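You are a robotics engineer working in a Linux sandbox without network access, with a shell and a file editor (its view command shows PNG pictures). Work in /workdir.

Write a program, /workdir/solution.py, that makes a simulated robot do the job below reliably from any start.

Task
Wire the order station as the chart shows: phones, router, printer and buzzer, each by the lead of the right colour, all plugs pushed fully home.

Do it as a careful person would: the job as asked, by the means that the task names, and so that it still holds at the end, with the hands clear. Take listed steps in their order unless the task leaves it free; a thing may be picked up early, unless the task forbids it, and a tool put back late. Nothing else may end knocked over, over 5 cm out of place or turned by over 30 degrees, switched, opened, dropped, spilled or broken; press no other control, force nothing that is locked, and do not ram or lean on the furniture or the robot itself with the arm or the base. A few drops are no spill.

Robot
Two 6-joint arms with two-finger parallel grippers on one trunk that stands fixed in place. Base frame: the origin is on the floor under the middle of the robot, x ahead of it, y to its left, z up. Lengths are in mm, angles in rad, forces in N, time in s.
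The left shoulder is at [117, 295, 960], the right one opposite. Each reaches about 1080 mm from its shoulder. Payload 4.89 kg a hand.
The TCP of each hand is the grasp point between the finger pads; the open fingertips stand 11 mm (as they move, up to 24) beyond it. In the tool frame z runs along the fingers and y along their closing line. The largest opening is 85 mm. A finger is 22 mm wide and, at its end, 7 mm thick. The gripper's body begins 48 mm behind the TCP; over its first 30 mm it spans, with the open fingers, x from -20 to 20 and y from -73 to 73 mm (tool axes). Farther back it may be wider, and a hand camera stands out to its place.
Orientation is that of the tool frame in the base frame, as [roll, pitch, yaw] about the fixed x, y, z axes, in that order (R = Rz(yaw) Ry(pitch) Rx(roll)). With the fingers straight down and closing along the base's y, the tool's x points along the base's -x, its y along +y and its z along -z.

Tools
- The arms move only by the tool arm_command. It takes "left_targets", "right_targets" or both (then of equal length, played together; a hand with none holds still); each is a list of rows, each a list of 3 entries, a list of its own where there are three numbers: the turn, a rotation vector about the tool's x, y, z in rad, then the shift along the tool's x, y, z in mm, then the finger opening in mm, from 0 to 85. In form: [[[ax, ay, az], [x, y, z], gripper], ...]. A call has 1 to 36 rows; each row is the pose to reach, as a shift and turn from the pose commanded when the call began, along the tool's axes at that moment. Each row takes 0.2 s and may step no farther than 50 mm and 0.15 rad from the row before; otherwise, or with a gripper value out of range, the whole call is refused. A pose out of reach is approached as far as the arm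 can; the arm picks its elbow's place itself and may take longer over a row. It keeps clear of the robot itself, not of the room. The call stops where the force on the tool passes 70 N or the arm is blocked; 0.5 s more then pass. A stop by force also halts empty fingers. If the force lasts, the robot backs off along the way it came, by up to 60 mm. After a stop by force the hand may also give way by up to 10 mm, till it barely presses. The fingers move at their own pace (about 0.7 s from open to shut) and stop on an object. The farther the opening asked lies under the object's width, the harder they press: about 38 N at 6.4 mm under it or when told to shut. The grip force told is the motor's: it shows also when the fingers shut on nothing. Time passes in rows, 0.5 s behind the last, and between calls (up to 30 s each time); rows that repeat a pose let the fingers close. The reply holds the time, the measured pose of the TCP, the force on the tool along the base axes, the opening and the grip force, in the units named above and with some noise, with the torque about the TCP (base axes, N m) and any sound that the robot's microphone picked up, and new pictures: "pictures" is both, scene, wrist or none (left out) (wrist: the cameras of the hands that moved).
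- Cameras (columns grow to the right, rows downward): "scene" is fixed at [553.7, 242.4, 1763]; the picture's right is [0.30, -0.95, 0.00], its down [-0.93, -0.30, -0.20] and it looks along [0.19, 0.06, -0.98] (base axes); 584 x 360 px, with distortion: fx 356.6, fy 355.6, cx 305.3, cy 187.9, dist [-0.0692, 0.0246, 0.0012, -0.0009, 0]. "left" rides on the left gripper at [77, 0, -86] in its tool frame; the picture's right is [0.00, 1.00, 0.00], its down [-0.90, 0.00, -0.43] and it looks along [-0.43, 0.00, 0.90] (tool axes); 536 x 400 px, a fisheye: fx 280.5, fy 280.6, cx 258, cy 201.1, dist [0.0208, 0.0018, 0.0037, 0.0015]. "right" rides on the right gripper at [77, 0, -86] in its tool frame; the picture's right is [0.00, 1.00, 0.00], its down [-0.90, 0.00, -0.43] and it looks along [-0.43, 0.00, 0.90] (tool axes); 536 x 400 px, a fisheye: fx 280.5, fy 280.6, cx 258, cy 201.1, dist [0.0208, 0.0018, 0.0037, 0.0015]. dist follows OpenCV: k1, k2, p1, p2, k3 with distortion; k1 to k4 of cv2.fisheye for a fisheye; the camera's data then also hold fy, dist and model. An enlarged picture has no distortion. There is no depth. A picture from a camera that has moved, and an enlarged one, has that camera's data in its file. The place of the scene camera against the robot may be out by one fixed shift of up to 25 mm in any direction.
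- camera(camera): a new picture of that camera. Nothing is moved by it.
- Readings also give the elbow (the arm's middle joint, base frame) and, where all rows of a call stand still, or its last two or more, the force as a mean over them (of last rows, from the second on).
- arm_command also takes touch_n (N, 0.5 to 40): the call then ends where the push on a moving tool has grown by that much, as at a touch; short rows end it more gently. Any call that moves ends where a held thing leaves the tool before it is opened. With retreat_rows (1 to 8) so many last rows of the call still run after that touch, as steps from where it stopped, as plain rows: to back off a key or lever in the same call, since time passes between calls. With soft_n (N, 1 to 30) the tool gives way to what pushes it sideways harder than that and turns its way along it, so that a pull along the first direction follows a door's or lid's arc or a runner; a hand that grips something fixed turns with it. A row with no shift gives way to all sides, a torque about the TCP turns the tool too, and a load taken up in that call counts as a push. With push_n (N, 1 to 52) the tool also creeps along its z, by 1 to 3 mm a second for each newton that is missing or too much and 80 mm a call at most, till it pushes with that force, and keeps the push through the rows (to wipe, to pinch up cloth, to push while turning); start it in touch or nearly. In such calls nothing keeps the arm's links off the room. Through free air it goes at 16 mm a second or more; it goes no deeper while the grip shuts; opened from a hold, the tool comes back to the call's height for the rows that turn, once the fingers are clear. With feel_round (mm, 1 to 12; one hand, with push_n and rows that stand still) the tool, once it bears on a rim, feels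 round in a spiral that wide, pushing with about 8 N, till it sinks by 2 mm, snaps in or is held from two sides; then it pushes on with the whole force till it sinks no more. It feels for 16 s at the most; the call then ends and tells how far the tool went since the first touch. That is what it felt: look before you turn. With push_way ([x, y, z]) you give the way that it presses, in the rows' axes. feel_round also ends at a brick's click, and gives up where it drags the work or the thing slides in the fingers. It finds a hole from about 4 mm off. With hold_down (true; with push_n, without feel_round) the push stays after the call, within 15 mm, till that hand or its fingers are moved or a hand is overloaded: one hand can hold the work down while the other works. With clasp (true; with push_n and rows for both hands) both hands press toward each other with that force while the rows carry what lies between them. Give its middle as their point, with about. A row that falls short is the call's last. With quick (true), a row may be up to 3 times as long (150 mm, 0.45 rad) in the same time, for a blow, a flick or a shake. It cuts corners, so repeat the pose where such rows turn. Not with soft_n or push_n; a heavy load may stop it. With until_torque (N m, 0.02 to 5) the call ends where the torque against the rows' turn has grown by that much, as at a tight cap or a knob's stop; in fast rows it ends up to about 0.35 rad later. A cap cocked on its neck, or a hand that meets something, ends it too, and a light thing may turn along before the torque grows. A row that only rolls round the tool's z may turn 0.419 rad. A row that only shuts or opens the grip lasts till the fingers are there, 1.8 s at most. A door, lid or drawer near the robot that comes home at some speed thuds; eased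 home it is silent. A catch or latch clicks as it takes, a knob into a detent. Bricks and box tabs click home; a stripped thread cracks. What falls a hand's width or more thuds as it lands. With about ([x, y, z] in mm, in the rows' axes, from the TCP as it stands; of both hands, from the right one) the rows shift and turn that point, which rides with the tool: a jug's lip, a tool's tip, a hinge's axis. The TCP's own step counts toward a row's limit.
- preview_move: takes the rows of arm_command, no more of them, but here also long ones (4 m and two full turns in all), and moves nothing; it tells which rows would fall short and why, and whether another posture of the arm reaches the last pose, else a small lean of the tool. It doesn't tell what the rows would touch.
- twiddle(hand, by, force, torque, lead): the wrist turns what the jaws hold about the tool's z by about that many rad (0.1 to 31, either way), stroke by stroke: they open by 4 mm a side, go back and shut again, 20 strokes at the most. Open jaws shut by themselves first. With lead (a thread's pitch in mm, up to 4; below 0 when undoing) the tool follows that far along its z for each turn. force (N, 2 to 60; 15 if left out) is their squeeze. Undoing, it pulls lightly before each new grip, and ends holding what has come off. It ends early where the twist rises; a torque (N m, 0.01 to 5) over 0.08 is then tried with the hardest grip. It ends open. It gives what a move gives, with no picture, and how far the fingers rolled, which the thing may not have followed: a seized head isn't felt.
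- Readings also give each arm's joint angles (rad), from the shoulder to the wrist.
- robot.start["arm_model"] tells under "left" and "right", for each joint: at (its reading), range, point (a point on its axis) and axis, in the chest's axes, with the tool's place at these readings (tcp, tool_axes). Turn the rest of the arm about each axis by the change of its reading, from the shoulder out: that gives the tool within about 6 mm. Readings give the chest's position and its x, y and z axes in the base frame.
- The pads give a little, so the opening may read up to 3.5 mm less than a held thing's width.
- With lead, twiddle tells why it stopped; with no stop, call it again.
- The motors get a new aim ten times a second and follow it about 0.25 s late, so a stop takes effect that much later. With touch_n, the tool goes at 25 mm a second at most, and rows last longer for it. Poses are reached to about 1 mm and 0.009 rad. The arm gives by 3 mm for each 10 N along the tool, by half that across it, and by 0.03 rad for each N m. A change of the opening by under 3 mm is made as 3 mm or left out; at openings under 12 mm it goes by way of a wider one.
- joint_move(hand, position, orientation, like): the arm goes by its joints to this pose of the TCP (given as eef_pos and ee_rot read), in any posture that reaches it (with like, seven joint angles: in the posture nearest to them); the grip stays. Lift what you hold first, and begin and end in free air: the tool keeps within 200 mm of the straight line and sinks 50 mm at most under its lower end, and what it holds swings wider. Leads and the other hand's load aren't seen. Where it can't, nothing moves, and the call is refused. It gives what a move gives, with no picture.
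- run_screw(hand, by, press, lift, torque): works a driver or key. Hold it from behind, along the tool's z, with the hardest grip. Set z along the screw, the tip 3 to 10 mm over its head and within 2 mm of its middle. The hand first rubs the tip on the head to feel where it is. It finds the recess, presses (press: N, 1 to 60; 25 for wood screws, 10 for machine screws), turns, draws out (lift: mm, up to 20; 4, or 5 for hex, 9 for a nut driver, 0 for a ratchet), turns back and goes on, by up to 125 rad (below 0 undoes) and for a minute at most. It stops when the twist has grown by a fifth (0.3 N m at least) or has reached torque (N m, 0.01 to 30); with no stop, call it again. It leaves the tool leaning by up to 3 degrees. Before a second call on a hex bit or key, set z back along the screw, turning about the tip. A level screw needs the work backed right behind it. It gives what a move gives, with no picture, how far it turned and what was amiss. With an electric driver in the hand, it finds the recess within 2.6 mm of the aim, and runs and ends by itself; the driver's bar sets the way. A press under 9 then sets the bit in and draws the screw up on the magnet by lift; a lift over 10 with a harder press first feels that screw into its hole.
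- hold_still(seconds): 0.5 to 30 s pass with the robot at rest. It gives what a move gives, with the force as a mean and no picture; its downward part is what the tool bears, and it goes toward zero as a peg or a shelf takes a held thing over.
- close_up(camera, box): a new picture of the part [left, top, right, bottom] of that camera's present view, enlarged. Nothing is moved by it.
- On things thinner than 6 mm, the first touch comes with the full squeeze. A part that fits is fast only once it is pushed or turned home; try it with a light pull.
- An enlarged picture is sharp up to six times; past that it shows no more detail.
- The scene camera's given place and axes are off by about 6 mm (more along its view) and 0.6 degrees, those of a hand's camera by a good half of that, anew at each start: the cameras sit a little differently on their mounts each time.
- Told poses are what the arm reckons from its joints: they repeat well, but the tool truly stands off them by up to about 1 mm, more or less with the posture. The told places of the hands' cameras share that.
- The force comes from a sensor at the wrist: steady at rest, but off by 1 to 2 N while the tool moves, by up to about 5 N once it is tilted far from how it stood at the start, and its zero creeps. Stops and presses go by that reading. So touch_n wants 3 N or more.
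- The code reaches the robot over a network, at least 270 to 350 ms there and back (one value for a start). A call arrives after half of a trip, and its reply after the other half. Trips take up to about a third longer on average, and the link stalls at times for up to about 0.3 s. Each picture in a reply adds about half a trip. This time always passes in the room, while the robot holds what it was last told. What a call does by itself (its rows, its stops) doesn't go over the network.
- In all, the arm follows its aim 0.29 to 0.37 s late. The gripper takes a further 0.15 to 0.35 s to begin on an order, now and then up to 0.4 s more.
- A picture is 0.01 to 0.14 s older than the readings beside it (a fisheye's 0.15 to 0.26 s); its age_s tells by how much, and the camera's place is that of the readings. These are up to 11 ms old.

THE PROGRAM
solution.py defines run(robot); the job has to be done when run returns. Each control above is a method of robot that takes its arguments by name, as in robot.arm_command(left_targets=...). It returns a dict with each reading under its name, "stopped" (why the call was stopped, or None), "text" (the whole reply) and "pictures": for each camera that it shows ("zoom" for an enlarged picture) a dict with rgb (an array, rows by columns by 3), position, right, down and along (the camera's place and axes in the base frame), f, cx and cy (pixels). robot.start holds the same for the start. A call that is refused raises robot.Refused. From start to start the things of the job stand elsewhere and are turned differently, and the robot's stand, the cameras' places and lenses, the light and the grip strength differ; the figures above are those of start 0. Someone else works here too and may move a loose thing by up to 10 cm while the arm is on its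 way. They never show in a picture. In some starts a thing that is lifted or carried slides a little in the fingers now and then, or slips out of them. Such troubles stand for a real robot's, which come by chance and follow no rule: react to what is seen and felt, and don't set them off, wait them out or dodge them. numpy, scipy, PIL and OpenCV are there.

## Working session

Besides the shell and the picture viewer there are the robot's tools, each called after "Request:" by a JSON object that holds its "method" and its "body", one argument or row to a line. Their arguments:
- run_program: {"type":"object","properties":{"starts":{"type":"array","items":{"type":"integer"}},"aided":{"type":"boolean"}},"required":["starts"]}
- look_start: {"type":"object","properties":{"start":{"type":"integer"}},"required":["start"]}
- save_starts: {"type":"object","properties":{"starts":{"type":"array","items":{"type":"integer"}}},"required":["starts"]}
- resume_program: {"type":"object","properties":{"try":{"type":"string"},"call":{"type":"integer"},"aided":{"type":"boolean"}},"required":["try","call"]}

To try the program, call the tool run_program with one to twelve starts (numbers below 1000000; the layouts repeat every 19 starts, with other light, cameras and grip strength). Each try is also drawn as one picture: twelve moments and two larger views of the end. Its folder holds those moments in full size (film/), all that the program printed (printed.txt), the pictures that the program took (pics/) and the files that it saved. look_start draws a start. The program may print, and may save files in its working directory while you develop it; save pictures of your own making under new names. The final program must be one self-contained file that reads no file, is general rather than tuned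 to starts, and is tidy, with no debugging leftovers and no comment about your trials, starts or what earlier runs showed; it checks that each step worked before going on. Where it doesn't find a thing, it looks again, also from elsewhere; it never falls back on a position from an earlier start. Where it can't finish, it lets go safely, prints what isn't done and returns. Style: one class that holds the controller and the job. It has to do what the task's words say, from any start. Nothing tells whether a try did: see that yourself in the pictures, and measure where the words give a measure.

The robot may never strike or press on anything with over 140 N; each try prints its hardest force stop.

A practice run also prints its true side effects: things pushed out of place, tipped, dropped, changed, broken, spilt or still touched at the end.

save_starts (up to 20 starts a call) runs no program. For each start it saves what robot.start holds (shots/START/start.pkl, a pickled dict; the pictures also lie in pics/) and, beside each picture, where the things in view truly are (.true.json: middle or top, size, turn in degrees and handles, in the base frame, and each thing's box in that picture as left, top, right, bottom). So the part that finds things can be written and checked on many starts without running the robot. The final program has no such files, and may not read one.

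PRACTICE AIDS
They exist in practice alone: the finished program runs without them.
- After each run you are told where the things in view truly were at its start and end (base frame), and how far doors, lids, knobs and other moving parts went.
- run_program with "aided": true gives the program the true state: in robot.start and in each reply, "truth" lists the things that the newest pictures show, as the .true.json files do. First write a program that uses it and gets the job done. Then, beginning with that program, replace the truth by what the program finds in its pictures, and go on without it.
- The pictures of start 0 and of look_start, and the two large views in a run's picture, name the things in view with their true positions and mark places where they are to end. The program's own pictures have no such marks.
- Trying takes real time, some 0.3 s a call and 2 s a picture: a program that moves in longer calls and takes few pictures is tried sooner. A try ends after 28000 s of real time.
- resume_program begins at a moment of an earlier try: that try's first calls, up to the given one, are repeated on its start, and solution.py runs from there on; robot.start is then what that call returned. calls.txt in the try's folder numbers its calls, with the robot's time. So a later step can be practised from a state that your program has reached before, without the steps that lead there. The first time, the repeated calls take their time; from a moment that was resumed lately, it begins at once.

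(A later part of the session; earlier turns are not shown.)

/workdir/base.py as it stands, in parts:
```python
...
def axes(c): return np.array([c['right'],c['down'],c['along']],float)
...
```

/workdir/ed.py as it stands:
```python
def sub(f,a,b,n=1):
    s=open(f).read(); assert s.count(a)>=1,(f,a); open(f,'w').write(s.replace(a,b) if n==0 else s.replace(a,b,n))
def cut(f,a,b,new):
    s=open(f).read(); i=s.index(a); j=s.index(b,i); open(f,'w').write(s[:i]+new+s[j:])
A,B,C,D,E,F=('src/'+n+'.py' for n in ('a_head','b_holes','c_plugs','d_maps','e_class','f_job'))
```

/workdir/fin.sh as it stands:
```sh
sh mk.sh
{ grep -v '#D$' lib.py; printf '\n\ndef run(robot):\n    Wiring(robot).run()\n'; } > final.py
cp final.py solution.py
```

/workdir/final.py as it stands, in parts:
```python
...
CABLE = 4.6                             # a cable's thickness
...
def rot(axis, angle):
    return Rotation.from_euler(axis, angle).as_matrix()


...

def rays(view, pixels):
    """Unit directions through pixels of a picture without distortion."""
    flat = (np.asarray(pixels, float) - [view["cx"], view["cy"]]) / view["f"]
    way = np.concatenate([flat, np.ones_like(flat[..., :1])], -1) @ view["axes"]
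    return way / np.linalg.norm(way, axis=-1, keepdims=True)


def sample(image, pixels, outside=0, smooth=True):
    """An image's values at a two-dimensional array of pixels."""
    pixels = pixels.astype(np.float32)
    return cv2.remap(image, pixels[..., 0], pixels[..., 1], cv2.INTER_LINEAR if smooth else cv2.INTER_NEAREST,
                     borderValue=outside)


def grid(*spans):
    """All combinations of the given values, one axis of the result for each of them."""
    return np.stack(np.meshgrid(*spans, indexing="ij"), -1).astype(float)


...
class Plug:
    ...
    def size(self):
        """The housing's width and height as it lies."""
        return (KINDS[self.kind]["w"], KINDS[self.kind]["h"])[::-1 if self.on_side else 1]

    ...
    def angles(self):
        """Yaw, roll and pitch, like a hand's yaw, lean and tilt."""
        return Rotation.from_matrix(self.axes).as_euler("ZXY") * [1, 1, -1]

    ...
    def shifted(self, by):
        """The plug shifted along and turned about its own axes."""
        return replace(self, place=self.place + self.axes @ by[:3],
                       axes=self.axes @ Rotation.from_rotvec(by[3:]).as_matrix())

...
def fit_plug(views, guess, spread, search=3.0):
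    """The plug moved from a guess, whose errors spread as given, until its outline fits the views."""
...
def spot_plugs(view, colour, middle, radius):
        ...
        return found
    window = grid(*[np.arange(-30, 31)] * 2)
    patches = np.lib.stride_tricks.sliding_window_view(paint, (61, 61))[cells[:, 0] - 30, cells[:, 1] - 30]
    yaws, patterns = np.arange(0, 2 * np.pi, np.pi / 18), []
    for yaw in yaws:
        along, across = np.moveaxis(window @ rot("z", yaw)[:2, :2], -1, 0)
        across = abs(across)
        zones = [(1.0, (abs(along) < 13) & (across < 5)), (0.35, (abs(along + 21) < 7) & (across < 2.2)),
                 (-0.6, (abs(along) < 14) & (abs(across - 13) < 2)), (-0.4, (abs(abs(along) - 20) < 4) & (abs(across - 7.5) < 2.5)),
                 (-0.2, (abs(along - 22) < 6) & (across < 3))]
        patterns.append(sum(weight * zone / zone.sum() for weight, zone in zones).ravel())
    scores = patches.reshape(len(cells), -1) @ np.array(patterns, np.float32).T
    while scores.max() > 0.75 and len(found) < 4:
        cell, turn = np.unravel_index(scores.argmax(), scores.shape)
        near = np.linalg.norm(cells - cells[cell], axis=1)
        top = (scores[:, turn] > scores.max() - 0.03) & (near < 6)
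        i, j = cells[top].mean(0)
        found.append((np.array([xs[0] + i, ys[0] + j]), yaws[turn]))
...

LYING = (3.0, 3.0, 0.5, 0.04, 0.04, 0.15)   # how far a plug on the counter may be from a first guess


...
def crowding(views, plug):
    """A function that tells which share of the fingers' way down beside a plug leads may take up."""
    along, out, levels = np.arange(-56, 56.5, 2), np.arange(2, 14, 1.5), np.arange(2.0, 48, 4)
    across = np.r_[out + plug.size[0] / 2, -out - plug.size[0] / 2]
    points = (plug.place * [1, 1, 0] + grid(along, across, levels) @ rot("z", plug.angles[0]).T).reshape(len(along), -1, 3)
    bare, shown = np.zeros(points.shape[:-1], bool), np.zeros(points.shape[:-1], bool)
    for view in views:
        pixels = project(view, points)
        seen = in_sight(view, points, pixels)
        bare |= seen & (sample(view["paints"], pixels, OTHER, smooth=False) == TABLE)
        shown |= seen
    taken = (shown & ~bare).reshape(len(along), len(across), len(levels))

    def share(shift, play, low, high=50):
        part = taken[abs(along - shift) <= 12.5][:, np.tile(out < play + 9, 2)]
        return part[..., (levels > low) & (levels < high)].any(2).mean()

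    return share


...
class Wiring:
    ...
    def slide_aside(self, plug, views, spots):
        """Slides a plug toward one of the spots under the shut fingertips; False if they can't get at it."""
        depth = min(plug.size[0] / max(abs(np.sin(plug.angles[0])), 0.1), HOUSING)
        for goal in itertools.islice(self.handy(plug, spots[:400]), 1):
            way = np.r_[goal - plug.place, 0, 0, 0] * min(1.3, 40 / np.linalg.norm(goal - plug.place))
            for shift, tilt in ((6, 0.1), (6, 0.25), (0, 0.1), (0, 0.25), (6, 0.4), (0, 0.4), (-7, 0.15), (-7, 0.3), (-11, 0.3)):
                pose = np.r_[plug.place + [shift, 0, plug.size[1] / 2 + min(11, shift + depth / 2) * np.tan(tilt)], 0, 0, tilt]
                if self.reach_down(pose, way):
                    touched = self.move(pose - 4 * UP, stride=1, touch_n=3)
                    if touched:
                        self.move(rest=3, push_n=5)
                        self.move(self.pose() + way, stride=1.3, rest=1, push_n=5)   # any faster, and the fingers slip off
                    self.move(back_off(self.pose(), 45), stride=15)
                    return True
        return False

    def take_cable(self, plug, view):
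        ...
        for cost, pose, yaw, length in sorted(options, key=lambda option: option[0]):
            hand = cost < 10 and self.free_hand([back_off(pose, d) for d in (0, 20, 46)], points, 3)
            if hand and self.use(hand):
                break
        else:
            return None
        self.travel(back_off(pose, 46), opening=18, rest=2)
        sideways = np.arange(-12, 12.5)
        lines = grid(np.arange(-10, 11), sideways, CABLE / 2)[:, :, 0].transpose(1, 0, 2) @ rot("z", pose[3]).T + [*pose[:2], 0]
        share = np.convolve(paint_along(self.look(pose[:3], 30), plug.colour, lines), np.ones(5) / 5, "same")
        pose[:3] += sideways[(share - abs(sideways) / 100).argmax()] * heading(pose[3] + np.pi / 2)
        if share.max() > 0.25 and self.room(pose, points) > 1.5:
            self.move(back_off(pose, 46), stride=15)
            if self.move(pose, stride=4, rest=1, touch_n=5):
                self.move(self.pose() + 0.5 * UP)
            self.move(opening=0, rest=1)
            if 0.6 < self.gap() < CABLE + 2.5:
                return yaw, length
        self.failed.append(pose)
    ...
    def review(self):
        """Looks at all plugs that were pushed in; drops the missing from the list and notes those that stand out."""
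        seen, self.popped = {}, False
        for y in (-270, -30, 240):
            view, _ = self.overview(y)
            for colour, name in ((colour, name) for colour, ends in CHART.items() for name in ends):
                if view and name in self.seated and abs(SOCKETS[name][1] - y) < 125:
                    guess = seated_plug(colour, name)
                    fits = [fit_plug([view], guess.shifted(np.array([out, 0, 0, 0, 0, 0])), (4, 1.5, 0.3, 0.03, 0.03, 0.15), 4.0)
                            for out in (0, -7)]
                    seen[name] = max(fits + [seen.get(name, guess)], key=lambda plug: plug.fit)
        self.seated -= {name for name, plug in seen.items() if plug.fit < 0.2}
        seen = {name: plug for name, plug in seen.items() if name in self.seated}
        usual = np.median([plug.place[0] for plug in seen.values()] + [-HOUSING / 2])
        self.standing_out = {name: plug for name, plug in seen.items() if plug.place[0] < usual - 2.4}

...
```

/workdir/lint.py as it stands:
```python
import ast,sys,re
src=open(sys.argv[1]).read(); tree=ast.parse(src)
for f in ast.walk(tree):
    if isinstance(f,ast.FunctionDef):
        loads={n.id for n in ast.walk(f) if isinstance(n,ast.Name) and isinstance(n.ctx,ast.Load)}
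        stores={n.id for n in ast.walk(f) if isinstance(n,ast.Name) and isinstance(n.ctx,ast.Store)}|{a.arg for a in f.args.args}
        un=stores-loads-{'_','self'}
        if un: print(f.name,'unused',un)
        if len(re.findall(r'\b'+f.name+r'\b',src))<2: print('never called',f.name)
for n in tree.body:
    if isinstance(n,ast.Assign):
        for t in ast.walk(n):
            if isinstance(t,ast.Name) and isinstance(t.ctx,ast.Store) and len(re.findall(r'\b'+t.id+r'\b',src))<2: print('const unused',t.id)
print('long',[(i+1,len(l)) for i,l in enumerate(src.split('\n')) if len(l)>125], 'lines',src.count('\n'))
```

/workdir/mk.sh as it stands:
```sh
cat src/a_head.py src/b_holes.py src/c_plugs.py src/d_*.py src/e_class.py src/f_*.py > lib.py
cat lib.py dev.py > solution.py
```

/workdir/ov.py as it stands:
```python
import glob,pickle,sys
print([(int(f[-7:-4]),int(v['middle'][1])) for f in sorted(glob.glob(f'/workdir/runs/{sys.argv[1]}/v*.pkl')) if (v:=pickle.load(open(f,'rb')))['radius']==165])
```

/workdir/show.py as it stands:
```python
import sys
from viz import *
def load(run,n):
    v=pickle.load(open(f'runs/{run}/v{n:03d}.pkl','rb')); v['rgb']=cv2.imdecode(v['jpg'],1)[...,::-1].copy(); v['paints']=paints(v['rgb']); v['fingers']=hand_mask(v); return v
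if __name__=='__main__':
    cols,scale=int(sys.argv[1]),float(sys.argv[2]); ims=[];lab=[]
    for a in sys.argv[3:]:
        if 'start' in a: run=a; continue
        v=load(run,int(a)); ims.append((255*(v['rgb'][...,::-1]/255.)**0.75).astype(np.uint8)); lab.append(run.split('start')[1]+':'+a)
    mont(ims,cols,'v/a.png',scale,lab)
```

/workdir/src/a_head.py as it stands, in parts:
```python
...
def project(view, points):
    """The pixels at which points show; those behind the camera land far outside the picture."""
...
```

```bash
cd /workdir && python3 - <<'E'
from ed import *
cut(A,'def rays(view, pixels):','def sample(','')
sub(D,'''    points = (plug.place * [1, 1, 0] + grid(along, across, levels) @ rot("z", plug.angles[0]).T).reshape(len(along), -1, 3)
''','''    points = plug.place * [1, 1, 0] + grid(along, across, levels).reshape(len(along), -1, 3) @ rot("z", plug.angles[0]).T
''')
sub(C,'''                 (-0.6, (abs(along) < 14) & (abs(across - 13) < 2)), (-0.4, (abs(abs(along) - 20) < 4) & (abs(across - 7.5) < 2.5)),
                 (-0.2, (abs(along - 22) < 6) & (across < 3))]''','''                 (-0.6, (abs(along) < 14) & (abs(across - 13) < 2)), (-0.2, (abs(along - 22) < 6) & (across < 3)),
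                 (-0.4, (abs(abs(along) - 20) < 4) & (abs(across - 7.5) < 2.5))]''')
sub(F,'''            for shift, tilt in ((6, 0.1), (6, 0.25), (0, 0.1), (0, 0.25), (6, 0.4), (0, 0.4), (-7, 0.15), (-7, 0.3), (-11, 0.3)):
                pose = np.r_[plug.place + [shift, 0, plug.size[1] / 2 + min(11, shift + depth / 2) * np.tan(tilt)], 0, 0, tilt]
''','''            for shift, tilt in ((6, 0.1), (6, 0.25), (0, 0.1), (0, 0.25), (6, 0.4), (0, 0.4),
                                (-7, 0.15), (-7, 0.3), (-11, 0.3)):
                top = plug.size[1] / 2 + min(11, shift + depth / 2) * np.tan(tilt)
                pose = np.r_[plug.place + [shift, 0, top], 0, 0, tilt]
''')
sub(F,'''        lines = grid(np.arange(-10, 11), sideways, CABLE / 2)[:, :, 0].transpose(1, 0, 2) @ rot("z", pose[3]).T + [*pose[:2], 0]
''','''        lines = grid(np.arange(-10, 11), sideways, CABLE / 2)[:, :, 0].transpose(1, 0, 2)
        lines = lines @ rot("z", pose[3]).T + [*pose[:2], 0]
''')
sub(F,'''                    fits = [fit_plug([view], guess.shifted(np.array([out, 0, 0, 0, 0, 0])), (4, 1.5, 0.3, 0.03, 0.03, 0.15), 4.0)
                            for out in (0, -7)]''','''                    fits = [fit_plug([view], guess.shifted(np.array([out, 0, 0, 0, 0, 0])), SEATED, 4.0) for out in (0, -7)]''')
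sub(C,'''LYING = (3.0, 3.0, 0.5, 0.04, 0.04, 0.15)   # how far a plug on the counter may be from a first guess
''','''# How far a plug may be from a first guess, along and about its own axes.
LYING, SEATED = (3.0, 3.0, 0.5, 0.04, 0.04, 0.15), (4.0, 1.5, 0.3, 0.03, 0.03, 0.15)
''')
E
sh fin.sh; python3 lint.py final.py; awk 'length>120' final.py | wc -l; sh mk.sh; python3 -m py_compile solution.py; python3 -c "
for s in range(76,140): print(s,s%19,end=' | ')"
```

```text
never called __init__
push_aside unused {'views'}
slide_aside unused {'views'}
long [] lines 1454
21
76 0 | 77 1 | 78 2 | 79 3 | 80 4 | 81 5 | 82 6 | 83 7 | 84 8 | 85 9 | 86 10 | 87 11 | 88 12 | 89 13 | 90 14 | 91 15 | 92 16 | 93 17 | 94 18 | 95 0 | 96 1 | 97 2 | 98 3 | 99 4 | 100 5 | 101 6 | 102 7 | 103 8 | 104 9 | 105 10 | 106 11 | 107 12 | 108 13 | 109 14 | 110 15 | 111 16 | 112 17 | 113 18 | 114 0 | 115 1 | 116 2 | 117 3 | 118 4 | 119 5 | 120 6 | 121 7 | 122 8 | 123 9 | 124 10 | 125 11 | 126 12 | 127 13 | 128 14 | 129 15 | 130 16 | 131 17 | 132 18 | 133 0 | 134 1 | 135 2 | 136 3 | 137 4 | 138 5 | 139 6 | 
```

Request:
{"method": "run_program", "body": {
  "starts": [76,79,80,84,85,88,89,90,91,93,94,107]
}}

```text
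start 76: the program ran to its end; ended at 727 s after 316 calls; force stops 0; side effects: none; picture: runs/023_start76/film.png
truly, at the start (base frame, mm): green lead middle [765.0, 518.0, 742.0]; green plug middle [795.0, 638.0, 745.0], turned 24.0 degrees; green plug middle [755.0, 619.0, 744.0], turned 24.0 degrees; yellow lead middle [639.0, 493.0, 742.0]; yellow plug middle [691.0, 611.0, 745.0], turned -14.0 degrees; yellow plug middle [648.0, 621.0, 744.0], turned -14.0 degrees; pink lead middle [762.0, 224.0, 743.0]; pink plug middle [739.0, 352.0, 745.0], turned 18.0 degrees; pink plug middle [701.0, 335.0, 745.0], turned 20.0 degrees; black lead middle [739.0, 303.0, 743.0]; black plug middle [767.0, 428.0, 746.0], turned 1.0 degrees; black plug middle [723.0, 431.0, 746.0], turned -4.0 degrees; blue lead middle [725.0, -25.0, 742.0]; blue plug middle [774.0, 96.0, 746.0], turned -12.0 degrees; blue plug middle [731.0, 105.0, 746.0], turned -12.0 degrees; white lead middle [639.0, -2.0, 742.0]
truly, at the end (base frame, mm): green lead middle [706.0, 521.0, 759.0]; green plug middle [800.0, 365.0, 780.0], turned -90.0 degrees; green plug middle [799.0, 675.0, 780.0], turned -90.0 degrees; yellow lead middle [693.0, 453.0, 758.0]; yellow plug middle [800.0, 325.0, 780.0], turned -90.0 degrees; yellow plug middle [799.0, 583.0, 780.0], turned -90.0 degrees; pink lead middle [743.0, 368.0, 764.0]; pink plug middle [800.0, 405.0, 780.0], turned -90.0 degrees; pink plug middle [797.0, 484.0, 773.0], turned -71.0 degrees; black lead middle [722.0, 280.0, 757.0]; black plug middle [801.0, 222.0, 780.0], turned -90.0 degrees; black plug middle [801.0, 285.0, 780.0], turned -90.0 degrees; blue lead middle [676.0, 143.0, 758.0]; blue plug middle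 [802.0, 102.0, 780.0], turned -90.0 degrees; blue plug middle [802.0, 174.0, 780.0], turned -90.0 degrees; white lead middle [676.0, 14.0, 759.0]
Not done: no plug is fully home in pink phone

start 79: the program ran to its end; ended at 772 s after 341 calls; force stops 0; side effects: none; picture: runs/023_start79/film.png
truly, at the start (base frame, mm): green lead middle [708.0, 676.0, 745.0]; green plug middle [775.0, 783.0, 745.0], turned -21.0 degrees; green plug middle [734.0, 798.0, 744.0], turned -21.0 degrees; yellow lead middle [686.0, 579.0, 742.0]; yellow plug middle [688.0, 709.0, 745.0], turned 9.0 degrees; yellow plug middle [645.0, 700.0, 744.0], turned 9.0 degrees; pink lead middle [727.0, 235.0, 742.0]; pink plug middle [767.0, 358.0, 745.0], turned -8.0 degrees; pink plug middle [723.0, 363.0, 744.0], turned -8.0 degrees; black lead middle [612.0, 293.0, 742.0]; black plug middle [669.0, 408.0, 746.0], turned -16.0 degrees; black plug middle [627.0, 421.0, 746.0], turned -16.0 degrees; blue lead middle [716.0, 53.0, 743.0]; blue plug middle [760.0, 175.0, 746.0], turned -10.0 degrees; blue plug middle [717.0, 182.0, 746.0], turned -10.0 degrees; white lead middle [744.0, -39.0, 742.0]
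truly, at the end (base frame, mm): green lead middle [704.0, 569.0, 761.0]; green plug middle [800.0, 415.0, 780.0], turned -90.0 degrees; green plug middle [799.0, 725.0, 780.0], turned -90.0 degrees; yellow lead middle [692.0, 503.0, 759.0]; yellow plug middle [800.0, 375.0, 780.0], turned -90.0 degrees; yellow plug middle [799.0, 633.0, 780.0], turned -90.0 degrees; pink lead middle [678.0, 492.0, 754.0]; pink plug middle [800.0, 455.0, 780.0], turned -90.0 degrees; pink plug middle [799.0, 541.0, 780.0], turned -90.0 degrees; black lead middle [676.0, 309.0, 758.0]; black plug middle [801.0, 272.0, 780.0], turned -90.0 degrees; black plug middle [801.0, 335.0, 780.0], turned -90.0 degrees; blue lead middle [679.0, 174.0, 758.0]; blue plug middle [802.0, 152.0, 780.0], turned -90.0 degrees; blue plug middle [802.0, 224.0, 780.0], turned -90.0 degrees; white lead middle [678.0, 77.0, 758.0]
All twelve plugs are home.

start 80: the program ran to its end; ended at 715 s after 317 calls; force stops 0; side effects: none; picture: runs/023_start80/film.png
truly, at the start (base frame, mm): green lead middle [850.0, 502.0, 742.0]; green plug middle [811.0, 627.0, 745.0], turned 40.0 degrees; green plug middle [777.0, 598.0, 744.0], turned 40.0 degrees; yellow lead middle [646.0, 400.0, 740.0]; yellow plug middle [726.0, 502.0, 745.0], turned -28.0 degrees; yellow plug middle [686.0, 521.0, 744.0], turned -28.0 degrees; pink lead middle [791.0, 153.0, 742.0]; pink plug middle [830.0, 276.0, 745.0], turned -8.0 degrees; pink plug middle [786.0, 281.0, 744.0], turned -8.0 degrees; black lead middle [678.0, 179.0, 742.0]; black plug middle [746.0, 289.0, 746.0], turned -22.0 degrees; black plug middle [705.0, 305.0, 746.0], turned -22.0 degrees; blue lead middle [755.0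, -158.0, 742.0]; blue plug middle [821.0, -46.0, 746.0], turned -22.0 degrees; blue plug middle [780.0, -29.0, 746.0], turned -22.0 degrees; white lead middle [685.0, -146.0, 742.0]
truly, at the end (base frame, mm): green lead middle [762.0, 415.0, 770.0]; green plug middle [850.0, 265.0, 780.0], turned -90.0 degrees; green plug middle [849.0, 575.0, 780.0], turned 90.0 degrees; yellow lead middle [743.0, 357.0, 759.0]; yellow plug middle [850.0, 225.0, 780.0], turned -90.0 degrees; yellow plug middle [849.0, 483.0, 780.0], turned -90.0 degrees; pink lead middle [727.0, 349.0, 756.0]; pink plug middle [850.0, 305.0, 780.0], turned -90.0 degrees; pink plug middle [849.0, 391.0, 780.0], turned -90.0 degrees; black lead middle [725.0, 152.0, 758.0]; black plug middle [851.0, 122.0, 780.0], turned -90.0 degrees; black plug middle [851.0, 185.0, 779.0], turned -90.0 degrees; blue lead middle [726.0, 40.0, 758.0]; blue plug middle [852.0, 2.0, 780.0], turned -90.0 degrees; blue plug middle [852.0, 74.0, 780.0], turned -90.0 degrees; white lead middle [727.0, -86.0, 756.0]
All twelve plugs are home.

start 84: the program ran to its end; ended at 749 s after 340 calls; force stops 0; side effects: none; picture: runs/023_start84/film.png
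truly, at the start (base frame, mm): green lead middle [802.0, 495.0, 742.0]; green plug middle [855.0, 613.0, 745.0], turned -14.0 degrees; green plug middle [812.0, 623.0, 744.0], turned -14.0 degrees; yellow lead middle [695.0, 531.0, 742.0]; yellow plug middle [751.0, 647.0, 745.0], turned -16.0 degrees; yellow plug middle [708.0, 658.0, 744.0], turned -16.0 degrees; pink lead middle [730.0, 106.0, 742.0]; pink plug middle [797.0, 216.0, 745.0], turned -22.0 degrees; pink plug middle [756.0, 231.0, 744.0], turned -22.0 degrees; black lead middle [667.0, 204.0, 742.0]; black plug middle [719.0, 322.0, 746.0], turned -13.0 degrees; black plug middle [676.0, 333.0, 746.0], turned -13.0 degrees; blue lead middle [794.0, -129.0, 744.0]; blue plug middle [816.0, -1.0, 746.0], turned 3.0 degrees; blue plug middle [772.0, 0.0, 746.0], turned 4.0 degrees; white lead middle [763.0, -146.0, 743.0]
truly, at the end (base frame, mm): green lead middle [755.0, 418.0, 763.0]; green plug middle [851.0, 265.0, 780.0], turned -90.0 degrees; green plug middle [849.0, 575.0, 780.0], turned -90.0 degrees; yellow lead middle [743.0, 354.0, 759.0]; yellow plug middle [850.0, 225.0, 780.0], turned -90.0 degrees; yellow plug middle [849.0, 483.0, 780.0], turned -90.0 degrees; pink lead middle [727.0, 346.0, 756.0]; pink plug middle [850.0, 305.0, 780.0], turned -90.0 degrees; pink plug middle [849.0, 391.0, 780.0], turned -90.0 degrees; black lead middle [726.0, 160.0, 758.0]; black plug middle [851.0, 122.0, 780.0], turned -90.0 degrees; black plug middle [851.0, 185.0, 780.0], turned -90.0 degrees; blue lead middle [743.0, -9.0, 756.0]; blue plug middle [852.0, 2.0, 780.0], turned -90.0 degrees; blue plug middle [852.0, 74.0, 780.0], turned -90.0 degrees; white lead middle [732.0, -64.0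, 758.0]
A step was broken off: index 5 is out of bounds for axis 0 with size 5
All twelve plugs are home.

start 85: the program ran to its end; ended at 720 s after 338 calls; force stops 0; side effects: none; picture: runs/023_start85/film.png
truly, at the start (base frame, mm): green lead middle [774.0, 611.0, 742.0]; green plug middle [818.0, 732.0, 745.0], turned -10.0 degrees; green plug middle [775.0, 739.0, 744.0], turned -10.0 degrees; yellow lead middle [689.0, 633.0, 742.0]; yellow plug middle [725.0, 757.0, 745.0], turned -6.0 degrees; yellow plug middle [681.0, 760.0, 744.0], turned -6.0 degrees; pink lead middle [699.0, 287.0, 742.0]; pink plug middle [761.0, 401.0, 745.0], turned -19.0 degrees; pink plug middle [719.0, 414.0, 744.0], turned -19.0 degrees; black lead middle [693.0, 210.0, 744.0]; black plug middle [686.0, 298.0, 746.0], turned -23.0 degrees; black plug middle [646.0, 315.0, 746.0], turned -23.0 degrees; blue lead middle [715.0, -65.0, 742.0]; blue plug middle [771.0, 53.0, 746.0], turned -16.0 degrees; blue plug middle [728.0, 65.0, 746.0], turned -16.0 degrees; white lead middle [637.0, 11.0, 742.0]
truly, at the end (base frame, mm): green lead middle [705.0, 518.0, 763.0]; green plug middle [800.0, 365.0, 780.0], turned -90.0 degrees; green plug middle [799.0, 675.0, 780.0], turned -90.0 degrees; yellow lead middle [693.0, 454.0, 759.0]; yellow plug middle [800.0, 325.0, 780.0], turned -90.0 degrees; yellow plug middle [799.0, 583.0, 780.0], turned -90.0 degrees; pink lead middle [677.0, 445.0, 756.0]; pink plug middle [800.0, 405.0, 780.0], turned -90.0 degrees; pink plug middle [799.0, 491.0, 780.0], turned -90.0 degrees; black lead middle [726.0, 188.0, 760.0]; black plug middle [801.0, 222.0, 780.0], turned -90.0 degrees; black plug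 middle [801.0, 285.0, 780.0], turned -90.0 degrees; blue lead middle [676.0, 136.0, 758.0]; blue plug middle [802.0, 102.0, 780.0], turned -90.0 degrees; blue plug middle [802.0, 174.0, 780.0], turned -90.0 degrees; white lead middle [677.0, 12.0, 757.0]
All twelve plugs are home.

start 88: the program ran to its end; ended at 3950 s after 1718 calls; force stops 4, the hardest at 70 N; side effects: none; picture: runs/023_start88/film.png
truly, at the start (base frame, mm): green lead middle [718.0, 582.0, 744.0]; green plug middle [769.0, 700.0, 745.0], turned -7.0 degrees; green plug middle [727.0, 709.0, 745.0], turned -12.0 degrees; yellow lead middle [699.0, 623.0, 744.0]; yellow plug middle [684.0, 748.0, 745.0], turned 18.0 degrees; yellow plug middle [640.0, 739.0, 744.0], turned 11.0 degrees; pink lead middle [731.0, 211.0, 743.0]; pink plug middle [739.0, 320.0, 745.0], turned -3.0 degrees; pink plug middle [695.0, 320.0, 744.0], turned -3.0 degrees; black lead middle [682.0, 316.0, 742.0]; black plug middle [739.0, 432.0, 746.0], turned -16.0 degrees; black plug middle [697.0, 444.0, 746.0], turned -16.0 degrees; blue lead middle [716.0, -17.0, 744.0]; blue plug middle [770.0, 107.0, 746.0], turned -23.0 degrees; blue plug middle [740.0, 103.0, 746.0], turned -21.0 degrees; white lead middle [674.0, 9.0, 742.0]
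truly, at the end (base frame, mm): green lead middle [686.0, 480.0, 757.0]; green plug middle [800.0, 365.0, 780.0], turned 90.0 degrees; green plug middle [655.0, 651.0, 748.0], turned 113.0 degrees; yellow lead middle [710.0, 577.0, 762.0]; yellow plug middle [702.0, 692.0, 748.0], turned 170.0 degrees; yellow plug middle [720.0, 655.0, 753.0], turned -14.0 degrees; pink lead middle [716.0, 454.0, 752.0]; pink plug middle [800.0, 405.0, 780.0], turned -90.0 degrees; pink plug middle [799.0, 491.0, 780.0], turned -90.0 degrees; black lead middle [700.0, 303.0, 761.0]; black plug middle [801.0, 285.0, 780.0], turned 90.0 degrees; black plug middle [801.0, 222.0, 780.0], turned -90.0 degrees; blue lead middle [676.0, 140.0, 758.0]; blue plug middle [802.0, 102.0, 780.0], turned -90.0 degrees; blue plug middle [802.0, 174.0, 780.0], turned -90.0 degrees; white lead middle [676.0, 13.0, 759.0]
Not done: no plug is fully home in green phone, yellow phone, charger 3

start 89: the program ran to its end; ended at 694 s after 315 calls; force stops 0; side effects: none; picture: runs/023_start89/film.png
truly, at the start (base frame, mm): green lead middle [863.0, 557.0, 742.0]; green plug middle [914.0, 672.0, 745.0], turned 33.0 degrees; green plug middle [877.0, 647.0, 744.0], turned 33.0 degrees; yellow lead middle [667.0, 473.0, 742.0]; yellow plug middle [733.0, 583.0, 745.0], turned -21.0 degrees; yellow plug middle [692.0, 598.0, 744.0], turned -21.0 degrees; pink lead middle [772.0, 175.0, 742.0]; pink plug middle [809.0, 299.0, 745.0], turned -7.0 degrees; pink plug middle [765.0, 302.0, 744.0], turned -7.0 degrees; black lead middle [693.0, 184.0, 742.0]; black plug middle [730.0, 308.0, 746.0], turned -7.0 degrees; black plug middle [686.0, 313.0, 746.0], turned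 -7.0 degrees; blue lead middle [686.0, -77.0, 742.0]; blue plug middle [760.0, 31.0, 746.0], turned -25.0 degrees; blue plug middle [720.0, 49.0, 746.0], turned -25.0 degrees; white lead middle [792.0, -203.0, 742.0]
truly, at the end (base frame, mm): green lead middle [762.0, 432.0, 761.0]; green plug middle [850.0, 265.0, 780.0], turned -90.0 degrees; green plug middle [849.0, 575.0, 780.0], turned -90.0 degrees; yellow lead middle [743.0, 353.0, 759.0]; yellow plug middle [850.0, 225.0, 780.0], turned -90.0 degrees; yellow plug middle [849.0, 483.0, 780.0], turned -90.0 degrees; pink lead middle [727.0, 350.0, 755.0]; pink plug middle [850.0, 305.0, 780.0], turned -90.0 degrees; pink plug middle [849.0, 391.0, 780.0], turned -90.0 degrees; black lead middle [725.0, 152.0, 758.0]; black plug middle [851.0, 122.0, 780.0], turned -90.0 degrees; black plug middle [851.0, 185.0, 780.0], turned -90.0 degrees; blue lead middle [726.0, 41.0, 758.0]; blue plug middle [853.0, 2.0, 780.0], turned -90.0 degrees; blue plug middle [852.0, 74.0, 780.0], turned -90.0 degrees; white lead middle [726.0, -88.0, 758.0]
All twelve plugs are home.

start 90: the program ran to its end; ended at 1333 s after 607 calls; force stops 0; side effects: none; picture: runs/023_start90/film.png
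truly, at the start (base frame, mm): green lead middle [888.0, -226.0, 742.0]; green plug middle [1002.0, -167.0, 745.0], turned -53.0 degrees; green plug middle [975.0, -133.0, 744.0], turned -53.0 degrees; yellow lead middle [683.0, -187.0, 742.0]; yellow plug middle [806.0, -146.0, 745.0], turned -62.0 degrees; yellow plug middle [784.0, -108.0, 744.0], turned -62.0 degrees; pink lead middle [597.0, -488.0, 742.0]; pink plug middle [689.0, -395.0, 745.0], turned -29.0 degrees; pink plug middle [650.0, -375.0, 745.0], turned -29.0 degrees; black lead middle [608.0, -346.0, 742.0]; black plug middle [738.0, -353.0, 746.0], turned -79.0 degrees; black plug middle [729.0, -310.0, 746.0], turned -79.0 degrees; blue lead middle [386.0, -648.0, 742.0]; blue plug middle [501.0, -585.0, 746.0], turned -52.0 degrees; blue plug middle [474.0, -550.0, 746.0], turned -52.0 degrees; white lead middle [323.0, -601.0, 742.0]
truly, at the end (base frame, mm): green lead middle [760.0, -238.0, 763.0]; green plug middle [718.0, -414.0, 780.0], turned -135.0 degrees; green plug middle [937.0, -193.0, 780.0], turned -135.0 degrees; yellow lead middle [704.0, -276.0, 760.0]; yellow plug middle [690.0, -442.0, 780.0], turned -135.0 degrees; yellow plug middle [872.0, -259.0, 780.0], turned -135.0 degrees; pink lead middle [696.0, -262.0, 755.0]; pink plug middle [747.0, -385.0, 780.0], turned -135.0 degrees; pink plug middle [807.0, -324.0, 780.0], turned -135.0 degrees; black lead middle [562.0, -396.0, 758.0]; black plug middle [617.0, -515.0, 780.0], turned -135.0 degrees; black plug middle [662.0, -470.0, 780.0], turned -135.0 degrees; blue lead middle [473.0, -483.0, 758.0]; blue plug middle [534.0, -601.0, 780.0], turned -135.0 degrees; blue plug middle [585.0, -550.0, 780.0], turned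 -135.0 degrees; white lead middle [381.0, -574.0, 759.0]
All twelve plugs are home.

start 91: the program ran to its end; ended at 739 s after 315 calls; force stops 0; side effects: none; picture: runs/023_start91/film.png
truly, at the start (base frame, mm): green lead middle [816.0, -185.0, 742.0]; green plug middle [938.0, -157.0, 745.0], turned -75.0 degrees; green plug middle [925.0, -115.0, 744.0], turned -75.0 degrees; yellow lead middle [717.0, -192.0, 742.0]; yellow plug middle [825.0, -136.0, 745.0], turned -48.0 degrees; yellow plug middle [794.0, -104.0, 744.0], turned -48.0 degrees; pink lead middle [617.0, -521.0, 779.0]; pink plug middle [669.0, -420.0, 745.0], turned -15.0 degrees; pink plug middle [626.0, -410.0, 744.0], turned -15.0 degrees; black lead middle [596.0, -384.0, 742.0]; black plug middle [694.0, -301.0, 746.0], turned -40.0 degrees; black plug middle [661.0, -273.0, 746.0], turned -40.0 degrees; blue lead middle [453.0, -653.0, 742.0]; blue plug middle [548.0, -559.0, 746.0], turned -27.0 degrees; blue plug middle [508.0, -539.0, 746.0], turned -27.0 degrees; white lead middle [353.0, -579.0, 742.0]
truly, at the end (base frame, mm): green lead middle [757.0, -242.0, 761.0]; green plug middle [718.0, -414.0, 780.0], turned -135.0 degrees; green plug middle [937.0, -193.0, 780.0], turned -135.0 degrees; yellow lead middle [721.0, -268.0, 758.0]; yellow plug middle [690.0, -442.0, 780.0], turned -135.0 degrees; yellow plug middle [872.0, -258.0, 780.0], turned -135.0 degrees; pink lead middle [669.0, -343.0, 762.0]; pink plug middle [747.0, -385.0, 780.0], turned -135.0 degrees; pink plug middle [806.0, -324.0, 780.0], turned -135.0 degrees; black lead middle [597.0, -382.0, 761.0]; black plug middle [617.0, -515.0, 780.0], turned -135.0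 degrees; black plug middle [662.0, -470.0, 780.0], turned -135.0 degrees; blue lead middle [547.0, -464.0, 763.0]; blue plug middle [534.0, -601.0, 780.0], turned -135.0 degrees; blue plug middle [585.0, -550.0, 779.0], turned -135.0 degrees; white lead middle [382.0, -574.0, 759.0]
All twelve plugs are home.

start 93: the program ran to its end; ended at 729 s after 328 calls; force stops 0; side effects: none; picture: runs/023_start93/film.png
truly, at the start (base frame, mm): green lead middle [716.0, 487.0, 743.0]; green plug middle [768.0, 605.0, 745.0], turned -14.0 degrees; green plug middle [724.0, 614.0, 744.0], turned -14.0 degrees; yellow lead middle [754.0, 559.0, 742.0]; yellow plug middle [798.0, 680.0, 745.0], turned -10.0 degrees; yellow plug middle [755.0, 687.0, 744.0], turned -10.0 degrees; pink lead middle [739.0, 160.0, 742.0]; pink plug middle [768.0, 268.0, 745.0], turned -16.0 degrees; pink plug middle [725.0, 279.0, 744.0], turned -16.0 degrees; black lead middle [635.0, 264.0, 742.0]; black plug middle [709.0, 370.0, 746.0], turned -25.0 degrees; black plug middle [669.0, 388.0, 746.0], turned -26.0 degrees; blue lead middle [742.0, -67.0, 742.0]; blue plug middle [750.0, 64.0, 746.0], turned 6.0 degrees; blue plug middle [707.0, 59.0, 746.0], turned 6.0 degrees; white lead middle [643.0, -47.0, 742.0]
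truly, at the end (base frame, mm): green lead middle [706.0, 468.0, 761.0]; green plug middle [800.0, 315.0, 780.0], turned -90.0 degrees; green plug middle [799.0, 625.0, 780.0], turned -90.0 degrees; yellow lead middle [693.0, 404.0, 759.0]; yellow plug middle [800.0, 275.0, 780.0], turned -90.0 degrees; yellow plug middle [799.0, 533.0, 780.0], turned -90.0 degrees; pink lead middle [688.0, 380.0, 756.0]; pink plug middle [800.0, 355.0, 780.0], turned -90.0 degrees; pink plug middle [799.0, 441.0, 780.0], turned -90.0 degrees; black lead middle [675.0, 206.0, 757.0]; black plug middle [801.0, 172.0, 779.0], turned -90.0 degrees; black plug middle [801.0, 235.0, 780.0], turned -90.0 degrees; blue lead middle [676.0, 95.0, 757.0]; blue plug middle [803.0, 52.0, 780.0], turned -90.0 degrees; blue plug middle [802.0, 124.0, 780.0], turned -90.0 degrees; white lead middle [676.0, -42.0, 759.0]
All twelve plugs are home.

start 94: the program ran to its end; ended at 1068 s after 474 calls; force stops 0; side effects: none; picture: runs/023_start94/film.png
truly, at the start (base frame, mm): green lead middle [747.0, 360.0, 742.0]; green plug middle [765.0, 488.0, 745.0], turned 2.0 degrees; green plug middle [721.0, 485.0, 744.0], turned 2.0 degrees; yellow lead middle [697.0, 562.0, 742.0]; yellow plug middle [769.0, 670.0, 745.0], turned -24.0 degrees; yellow plug middle [729.0, 686.0, 744.0], turned -24.0 degrees; pink lead middle [756.0, 82.0, 743.0]; pink plug middle [773.0, 210.0, 745.0], turned 3.0 degrees; pink plug middle [726.0, 207.0, 744.0], turned 4.0 degrees; black lead middle [725.0, 198.0, 743.0]; black plug middle [755.0, 320.0, 747.0], turned 6.0 degrees; black plug middle [710.0, 329.0, 746.0], turned -8.0 degrees; blue lead middle [685.0, -71.0,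 743.0]; blue plug middle [753.0, 51.0, 746.0], turned -20.0 degrees; blue plug middle [701.0, 50.0, 746.0], turned -27.0 degrees; white lead middle [611.0, -159.0, 743.0]
truly, at the end (base frame, mm): green lead middle [707.0, 392.0, 769.0]; green plug middle [800.0, 265.0, 781.0], turned -89.0 degrees; green plug middle [798.0, 569.0, 780.0], turned -72.0 degrees; yellow lead middle [694.0, 356.0, 762.0]; yellow plug middle [800.0, 225.0, 780.0], turned -90.0 degrees; yellow plug middle [799.0, 483.0, 780.0], turned -90.0 degrees; pink lead middle [729.0, 281.0, 765.0]; pink plug middle [800.0, 305.0, 780.0], turned 90.0 degrees; pink plug middle [799.0, 391.0, 780.0], turned -90.0 degrees; black lead middle [744.0, 227.0, 782.0]; black plug middle [800.0, 122.0, 781.0], turned -90.0 degrees; black plug middle [801.0, 185.0, 780.0], turned -91.0 degrees; blue lead middle [677.0, 28.0, 758.0]; blue plug middle [802.0, 2.0, 780.0], turned -90.0 degrees; blue plug middle [802.0, 74.0, 780.0], turned -90.0 degrees; white lead middle [676.0, -86.0, 759.0]
All twelve plugs are home.

start 107: the program ran to its end; ended at 1763 s after 817 calls; force stops 1, the hardest at 70 N; side effects: none; picture: runs/023_start107/film.png
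truly, at the start (base frame, mm): green lead middle [718.0, 582.0, 744.0]; green plug middle [769.0, 700.0, 745.0], turned -7.0 degrees; green plug middle [727.0, 709.0, 745.0], turned -12.0 degrees; yellow lead middle [699.0, 623.0, 744.0]; yellow plug middle [684.0, 748.0, 745.0], turned 18.0 degrees; yellow plug middle [640.0, 739.0, 744.0], turned 11.0 degrees; pink lead middle [731.0, 211.0, 743.0]; pink plug middle [739.0, 320.0, 745.0], turned -3.0 degrees; pink plug middle [695.0, 320.0, 744.0], turned -3.0 degrees; black lead middle [682.0, 316.0, 742.0]; black plug middle [739.0, 432.0, 746.0], turned -16.0 degrees; black plug middle [697.0, 444.0, 746.0], turned -16.0 degrees; blue lead middle [716.0, -17.0, 744.0]; blue plug middle [770.0, 107.0, 746.0], turned -23.0 degrees; blue plug middle [740.0, 103.0, 746.0], turned -21.0 degrees; white lead middle [674.0, 9.0, 742.0]
truly, at the end (base frame, mm): green lead middle [762.0, 530.0, 776.0]; green plug middle [799.0, 367.0, 780.0], turned -96.0 degrees; green plug middle [799.0, 673.0, 780.0], turned -84.0 degrees; yellow lead middle [762.0, 483.0, 776.0]; yellow plug middle [800.0, 325.0, 780.0], turned -90.0 degrees; yellow plug middle [799.0, 583.0, 780.0], turned 90.0 degrees; pink lead middle [696.0, 427.0, 755.0]; pink plug middle [799.0, 406.0, 778.0], turned -94.0 degrees; pink plug middle [799.0, 491.0, 780.0], turned -90.0 degrees; black lead middle [705.0, 315.0, 760.0]; black plug middle [801.0, 222.0, 780.0], turned -91.0 degrees; black plug middle [801.0, 285.0, 780.0], turned -90.0 degrees; blue lead middle [676.0, 140.0, 758.0]; blue plug middle [802.0, 102.0, 780.0], turned -90.0 degrees; blue plug middle [802.0, 174.0, 780.0], turned -90.0 degrees; white lead middle [676.0, 13.0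, 758.0]
All twelve plugs are home.
```

```bash
cd /workdir; grep -B2 -A22 Traceback runs/023_start84/log.txt | tail -22; python3 lg2.py 023_start76; python3 ov.py 023_start76; python3 lg2.py 023_start94;  python3 ov.py 023_start94
```

```text
  File "solution.py", line 1473, in run
    if not (self.surveyed or self.begin()) or self.go_round():
                                              ~~~~~~~~~~~~~^^
  File "solution.py", line 1461, in go_round
    self.wire(colour)
    ~~~~~~~~~^^^^^^^^
  File "solution.py", line 1404, in wire
    found = self.find(colour, 70 * (idle % 2))
  File "solution.py", line 913, in find
    view, plugs = self.overview(*place)
                  ~~~~~~~~~~~~~^^^^^^^^
  File "solution.py", line 899, in overview
    plugs.append(read_plug([view], colour, kinds, spot, yaw))
                 ~~~~~~~~~^^^^^^^^^^^^^^^^^^^^^^^^^^^^^^^^^^
  File "solution.py", line 446, in read_plug
    plug = fit_plug(views, plug, LYING)
  File "solution.py", line 373, in fit_plug
    pairs = [(view, *edges_near(view, guess.shifted(by), reach)) for view in views]
                     ~~~~~~~~~~^^^^^^^^^^^^^^^^^^^^^^^^^^^^^^^^
  File "solution.py", line 347, in edges_near
    points, normals, part, per_mm = outline(view, plug)
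                                    ~~~~~~~^^^^^^^^^^^^

11 whi jack(-136,-225,6;82°.95) jack(-180,-218,6;82°.93) G0.6 G0.0 g held0.56,[2,-1,0],[0,2,0] OK
16 whi jack(-181,-219,5;73°.92) G0.85 G0.28 g OK
21 blu lan(-84,-242,6;77°.90) lan(-41,-252,6;78°.89) G0.85 G0.26 g held0.76,[2,-2,0],[0,0,0] OK
26 blu lan(-27,-248,6;21°.81) G0.99 G0.83 g OK
31 bla barrel(-48,84,6;91°.71) barrel(-93,87,6;87°.58) G0.83 hov:barrel(-48,83,6;91°.68) G0.6 g held0.47,[2,-2,1],[0,0,-2] OK
36 bla barrel(-92,86,6;86°.64) G1.1 G0.65 g OK
41 pin usb-a(-77,6,5;104°.90) usb-c(-120,-27,4;97°.85) G1.09 G0.1 g held0.62,[2,-1,0],[0,0,0] OK
46 pin usb-a(-74,67,5;121°.81) G2.98 slide(6,0.1)>-109,67 z2.4
48 pin usb-a(-72,75,5;111°.73) G3.41 G2.56 g held0.66,[2,-1,0],[0,-1,0] OK
shares set
54 yel usb-c(-167,278,4;76°.92) usb-a(-124,267,5;77°.88) G0.67 G0.26 g high OK
59 yel usb-c(-171,276,4;89°.93) G1.09 G0.08 g held0.67,[2,-2,0],[0,-1,1] OK
64 gre usb-c(-60,276,4;114°.81) usb-a(-20,294,5;115°.79) G- slide(6,0.1)>-70,334
66 gre usb-c(-60,276,4;114°.83) usb-a(-51,318,5;114°.80) G1.68 G1.41 g high held0.83,[2,-1,0],[0,3,0] OK
71 gre usb-c(-61,315,4;93°.78) G0.97 G0.1 g OK
78 review router 12 V:0.9,-0.3/0.32 pink phone:-3.2,-5.6/0.61 regrip
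81 review router 12 V:0.6,-0.2/0.31 pink phone:-5.6,-4.0/0.52 regrip
84 review router 12 V:0.7,-0.3/0.31 pink phone:-5.2,-4.0/0.51 regrip
87 review router 12 V:0.8,-0.3/0.31 pink phone:-5.6,-3.8/0.53
END [pink phone] 727.1 real 1320 cpu 54
[(8, 60), (9, 300), (10, 20), (11, -336), (16, -218), (21, -246), (26, -251), (31, 85), (36, 86), (41, -1), (46, 5), (48, 66), (53, 163), (54, 272), (59, 277), (64, 284), (66, 284), (71, 275), (76, -270), (77, -30), (78, 240), (79, -270), (80, -30), (81, 240), (82, -270), (83, -30), (84, 240), (85, -270), (86, -30), (87, 240)]

11 whi jack(-136,-293,6;69°.92) jack(-180,-279,5;71°.90) G0.0 G0.0 g OK
16 whi jack(-179,-278,5;68°.93) G1.25 G0.42 g OK
21 blu lan(-61,-196,6;71°.90) lan(-114,-197,6;62°.86) G1.69 G1.25 g OK
26 blu lan(-114,-193,6;54°.85) G0.0 G0.0 g OK
31 bla barrel(-60,76,6;97°.60) barrel(-104,83,6;84°.58) G3.72 slide(6,0.1)>-70,91
33 bla barrel(-69,92,6;95°.61) barrel(-104,84,6;83°.56) G0.0 G0.13 g OK
44 bla barrel(-104,82,6;91°.49) pink:usb-a(-41,-35,5;95°.87) slide(6,0.1)>-71,-10
47 bla barrel(-104,82,6;90°.58) G1.99 G2.68 g OK
52 pin usb-a(-50,-22,5;102°.86) usb-c(-88,-37,4;96°.83) G0.5 G0.24 g OK
57 pin usb-a(-41,7,5;113°.84) G- slide(6,0.1)>-76,-13
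59 pin usb-a(-35,3,5;103°.86) G- slide(6,0.1)>-75,-7
61 pin usb-a(-32,2,5;99°.88) G- slide(6,0.1)>-72,-18
63 pin usb-a(-27,-3,5;97°.88) G- GL- cable139c2.9 p2.8 drawstop drawstop drawstop
66 pin usb-a(-8,-13,5;91°.78) G- cable134c2.2 p2.4 drawstop drawstop drawstop
STOPPED pop [-64. -105. 66. -0. -0. -0.]
71 review router 12 V:-0.0,0.0/0.01
72 pin usb-a(-11,-16,5;76°.76) G- slide(-7,0.15)>-86,-16 regrip
STOPPED pop [-49. 145. 37. -0. 0. 0.] unplugFalse hoist high OK
77 pin usb-a(-98,172,5;-23°.79) G3.39 slide(6,0.1)>-108,192
79 pin usb-a(-108,197,5;-15°.86) G0.0 G0.0 g OK
shares set
85 yel usb-a(-45,425,5;66°.87) usb-c(-85,443,4;66°.86) G0.05 G0.0 g high OK
90 yel usb-c(-107,351,4;76°.80) green:usb-a(-48,243,5;90°.56) slide(6,0.1)>-64,283
93 yel usb-c(-107,351,4;76°.87) G0.25 G0.09 g OK
98 gre usb-a(-61,278,5;96°.70) usb-aS(-91,240,8;100°.67) G1.7 G1.56 g OK
103 gre usb-a(-56,322,5;75°.66) G3.49 slide(6,0.1)>-71,387 z2.1
STOPPED pop [-59. 361. 9. 0. 0. 0.]
107 review green phone:-7.2,-0.4/0.01
108 gre usb-c(-32,384,4;40°.84) usb-a(-48,344,5;75°.66) G1.59 G1.29 g high OK
113 gre usb-c(-46,367,4;64°.69) G0.74 G0.27 g OK
120 review 
121 bla barrel(-109,224,6;40°.61) G2.33 G1.89 g high OK
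128 review router 12 V:2.9,-0.7/0.37 green phone:1.4,-4.4/0.57
END [] 1068.1 real 2086 cpu 103
[(8, 60), (9, 300), (10, 20), (11, -336), (16, -279), (21, -196), (26, -196), (31, 79), (33, 79), (38, 83), (39, 303), (40, -136), (41, 440), (42, -356), (43, -400), (44, 440), (45, -20), (47, 81), (52, -28), (57, -21), (59, 6), (61, 2), (63, 1), (66, -2), (69, -270), (70, -30), (71, 240), (72, -15), (76, -16), (77, 203), (79, 171), (84, 312), (85, 433), (90, 440), (91, 278), (93, 350), (98, 259), (103, 278), (105, -270), (106, -30), (107, 240), (108, 343), (113, 383), (118, -270), (119, -30), (120, 240), (121, 223), (126, -270), (127, -30), (128, 240)]
```

```bash
cd /workdir && python3 show.py 4 0.72 023_start76 10 31 36 41 46 48 53 77
```

```text
(no output)
```

View /workdir/v/a.png

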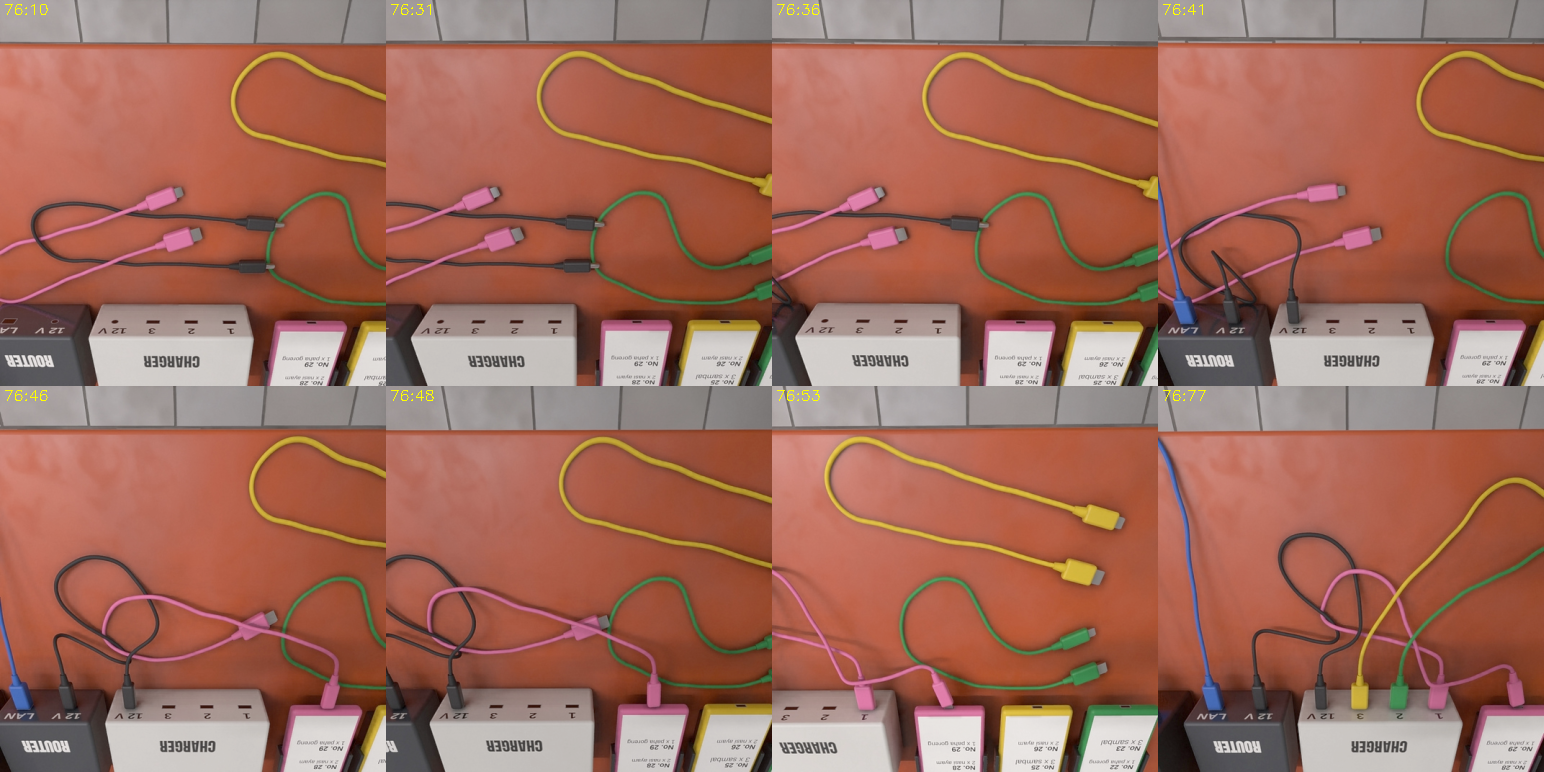

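```bash
cd /workdir && python3 show.py 5 0.55 023_start76 49 50 51 52 && cp v/a.png v/b.png && python3 - <<'E'
from show import *
ims=[]
for n in (53,77,78,87):
    v=load('023_start76',n); c=project(v,np.array([-35,95,35.])).astype(int); im=cv2.copyMakeBorder(v['rgb'],200,200,200,200,0)
    ims.append(cv2.resize(im[c[1]+200-110:c[1]+200+110,c[0]+200-190:c[0]+200+190,::-1],None,fx=2,fy=2,interpolation=cv2.INTER_CUBIC))
a=np.vstack([np.hstack(ims[:2]),np.hstack(ims[2:])]); b=cv2.imread('v/b.png'); b=cv2.resize(b,(a.shape[1],int(b.shape[0]*a.shape[1]/b.shape[1])))
cv2.imwrite('v/b.png',np.vstack([b,a]))
E
python3 show.py 5 0.56 023_start94 10 33 38 47 52 57 63 66 72 79 84 98 103 108 128
```

```text
(no output)
```

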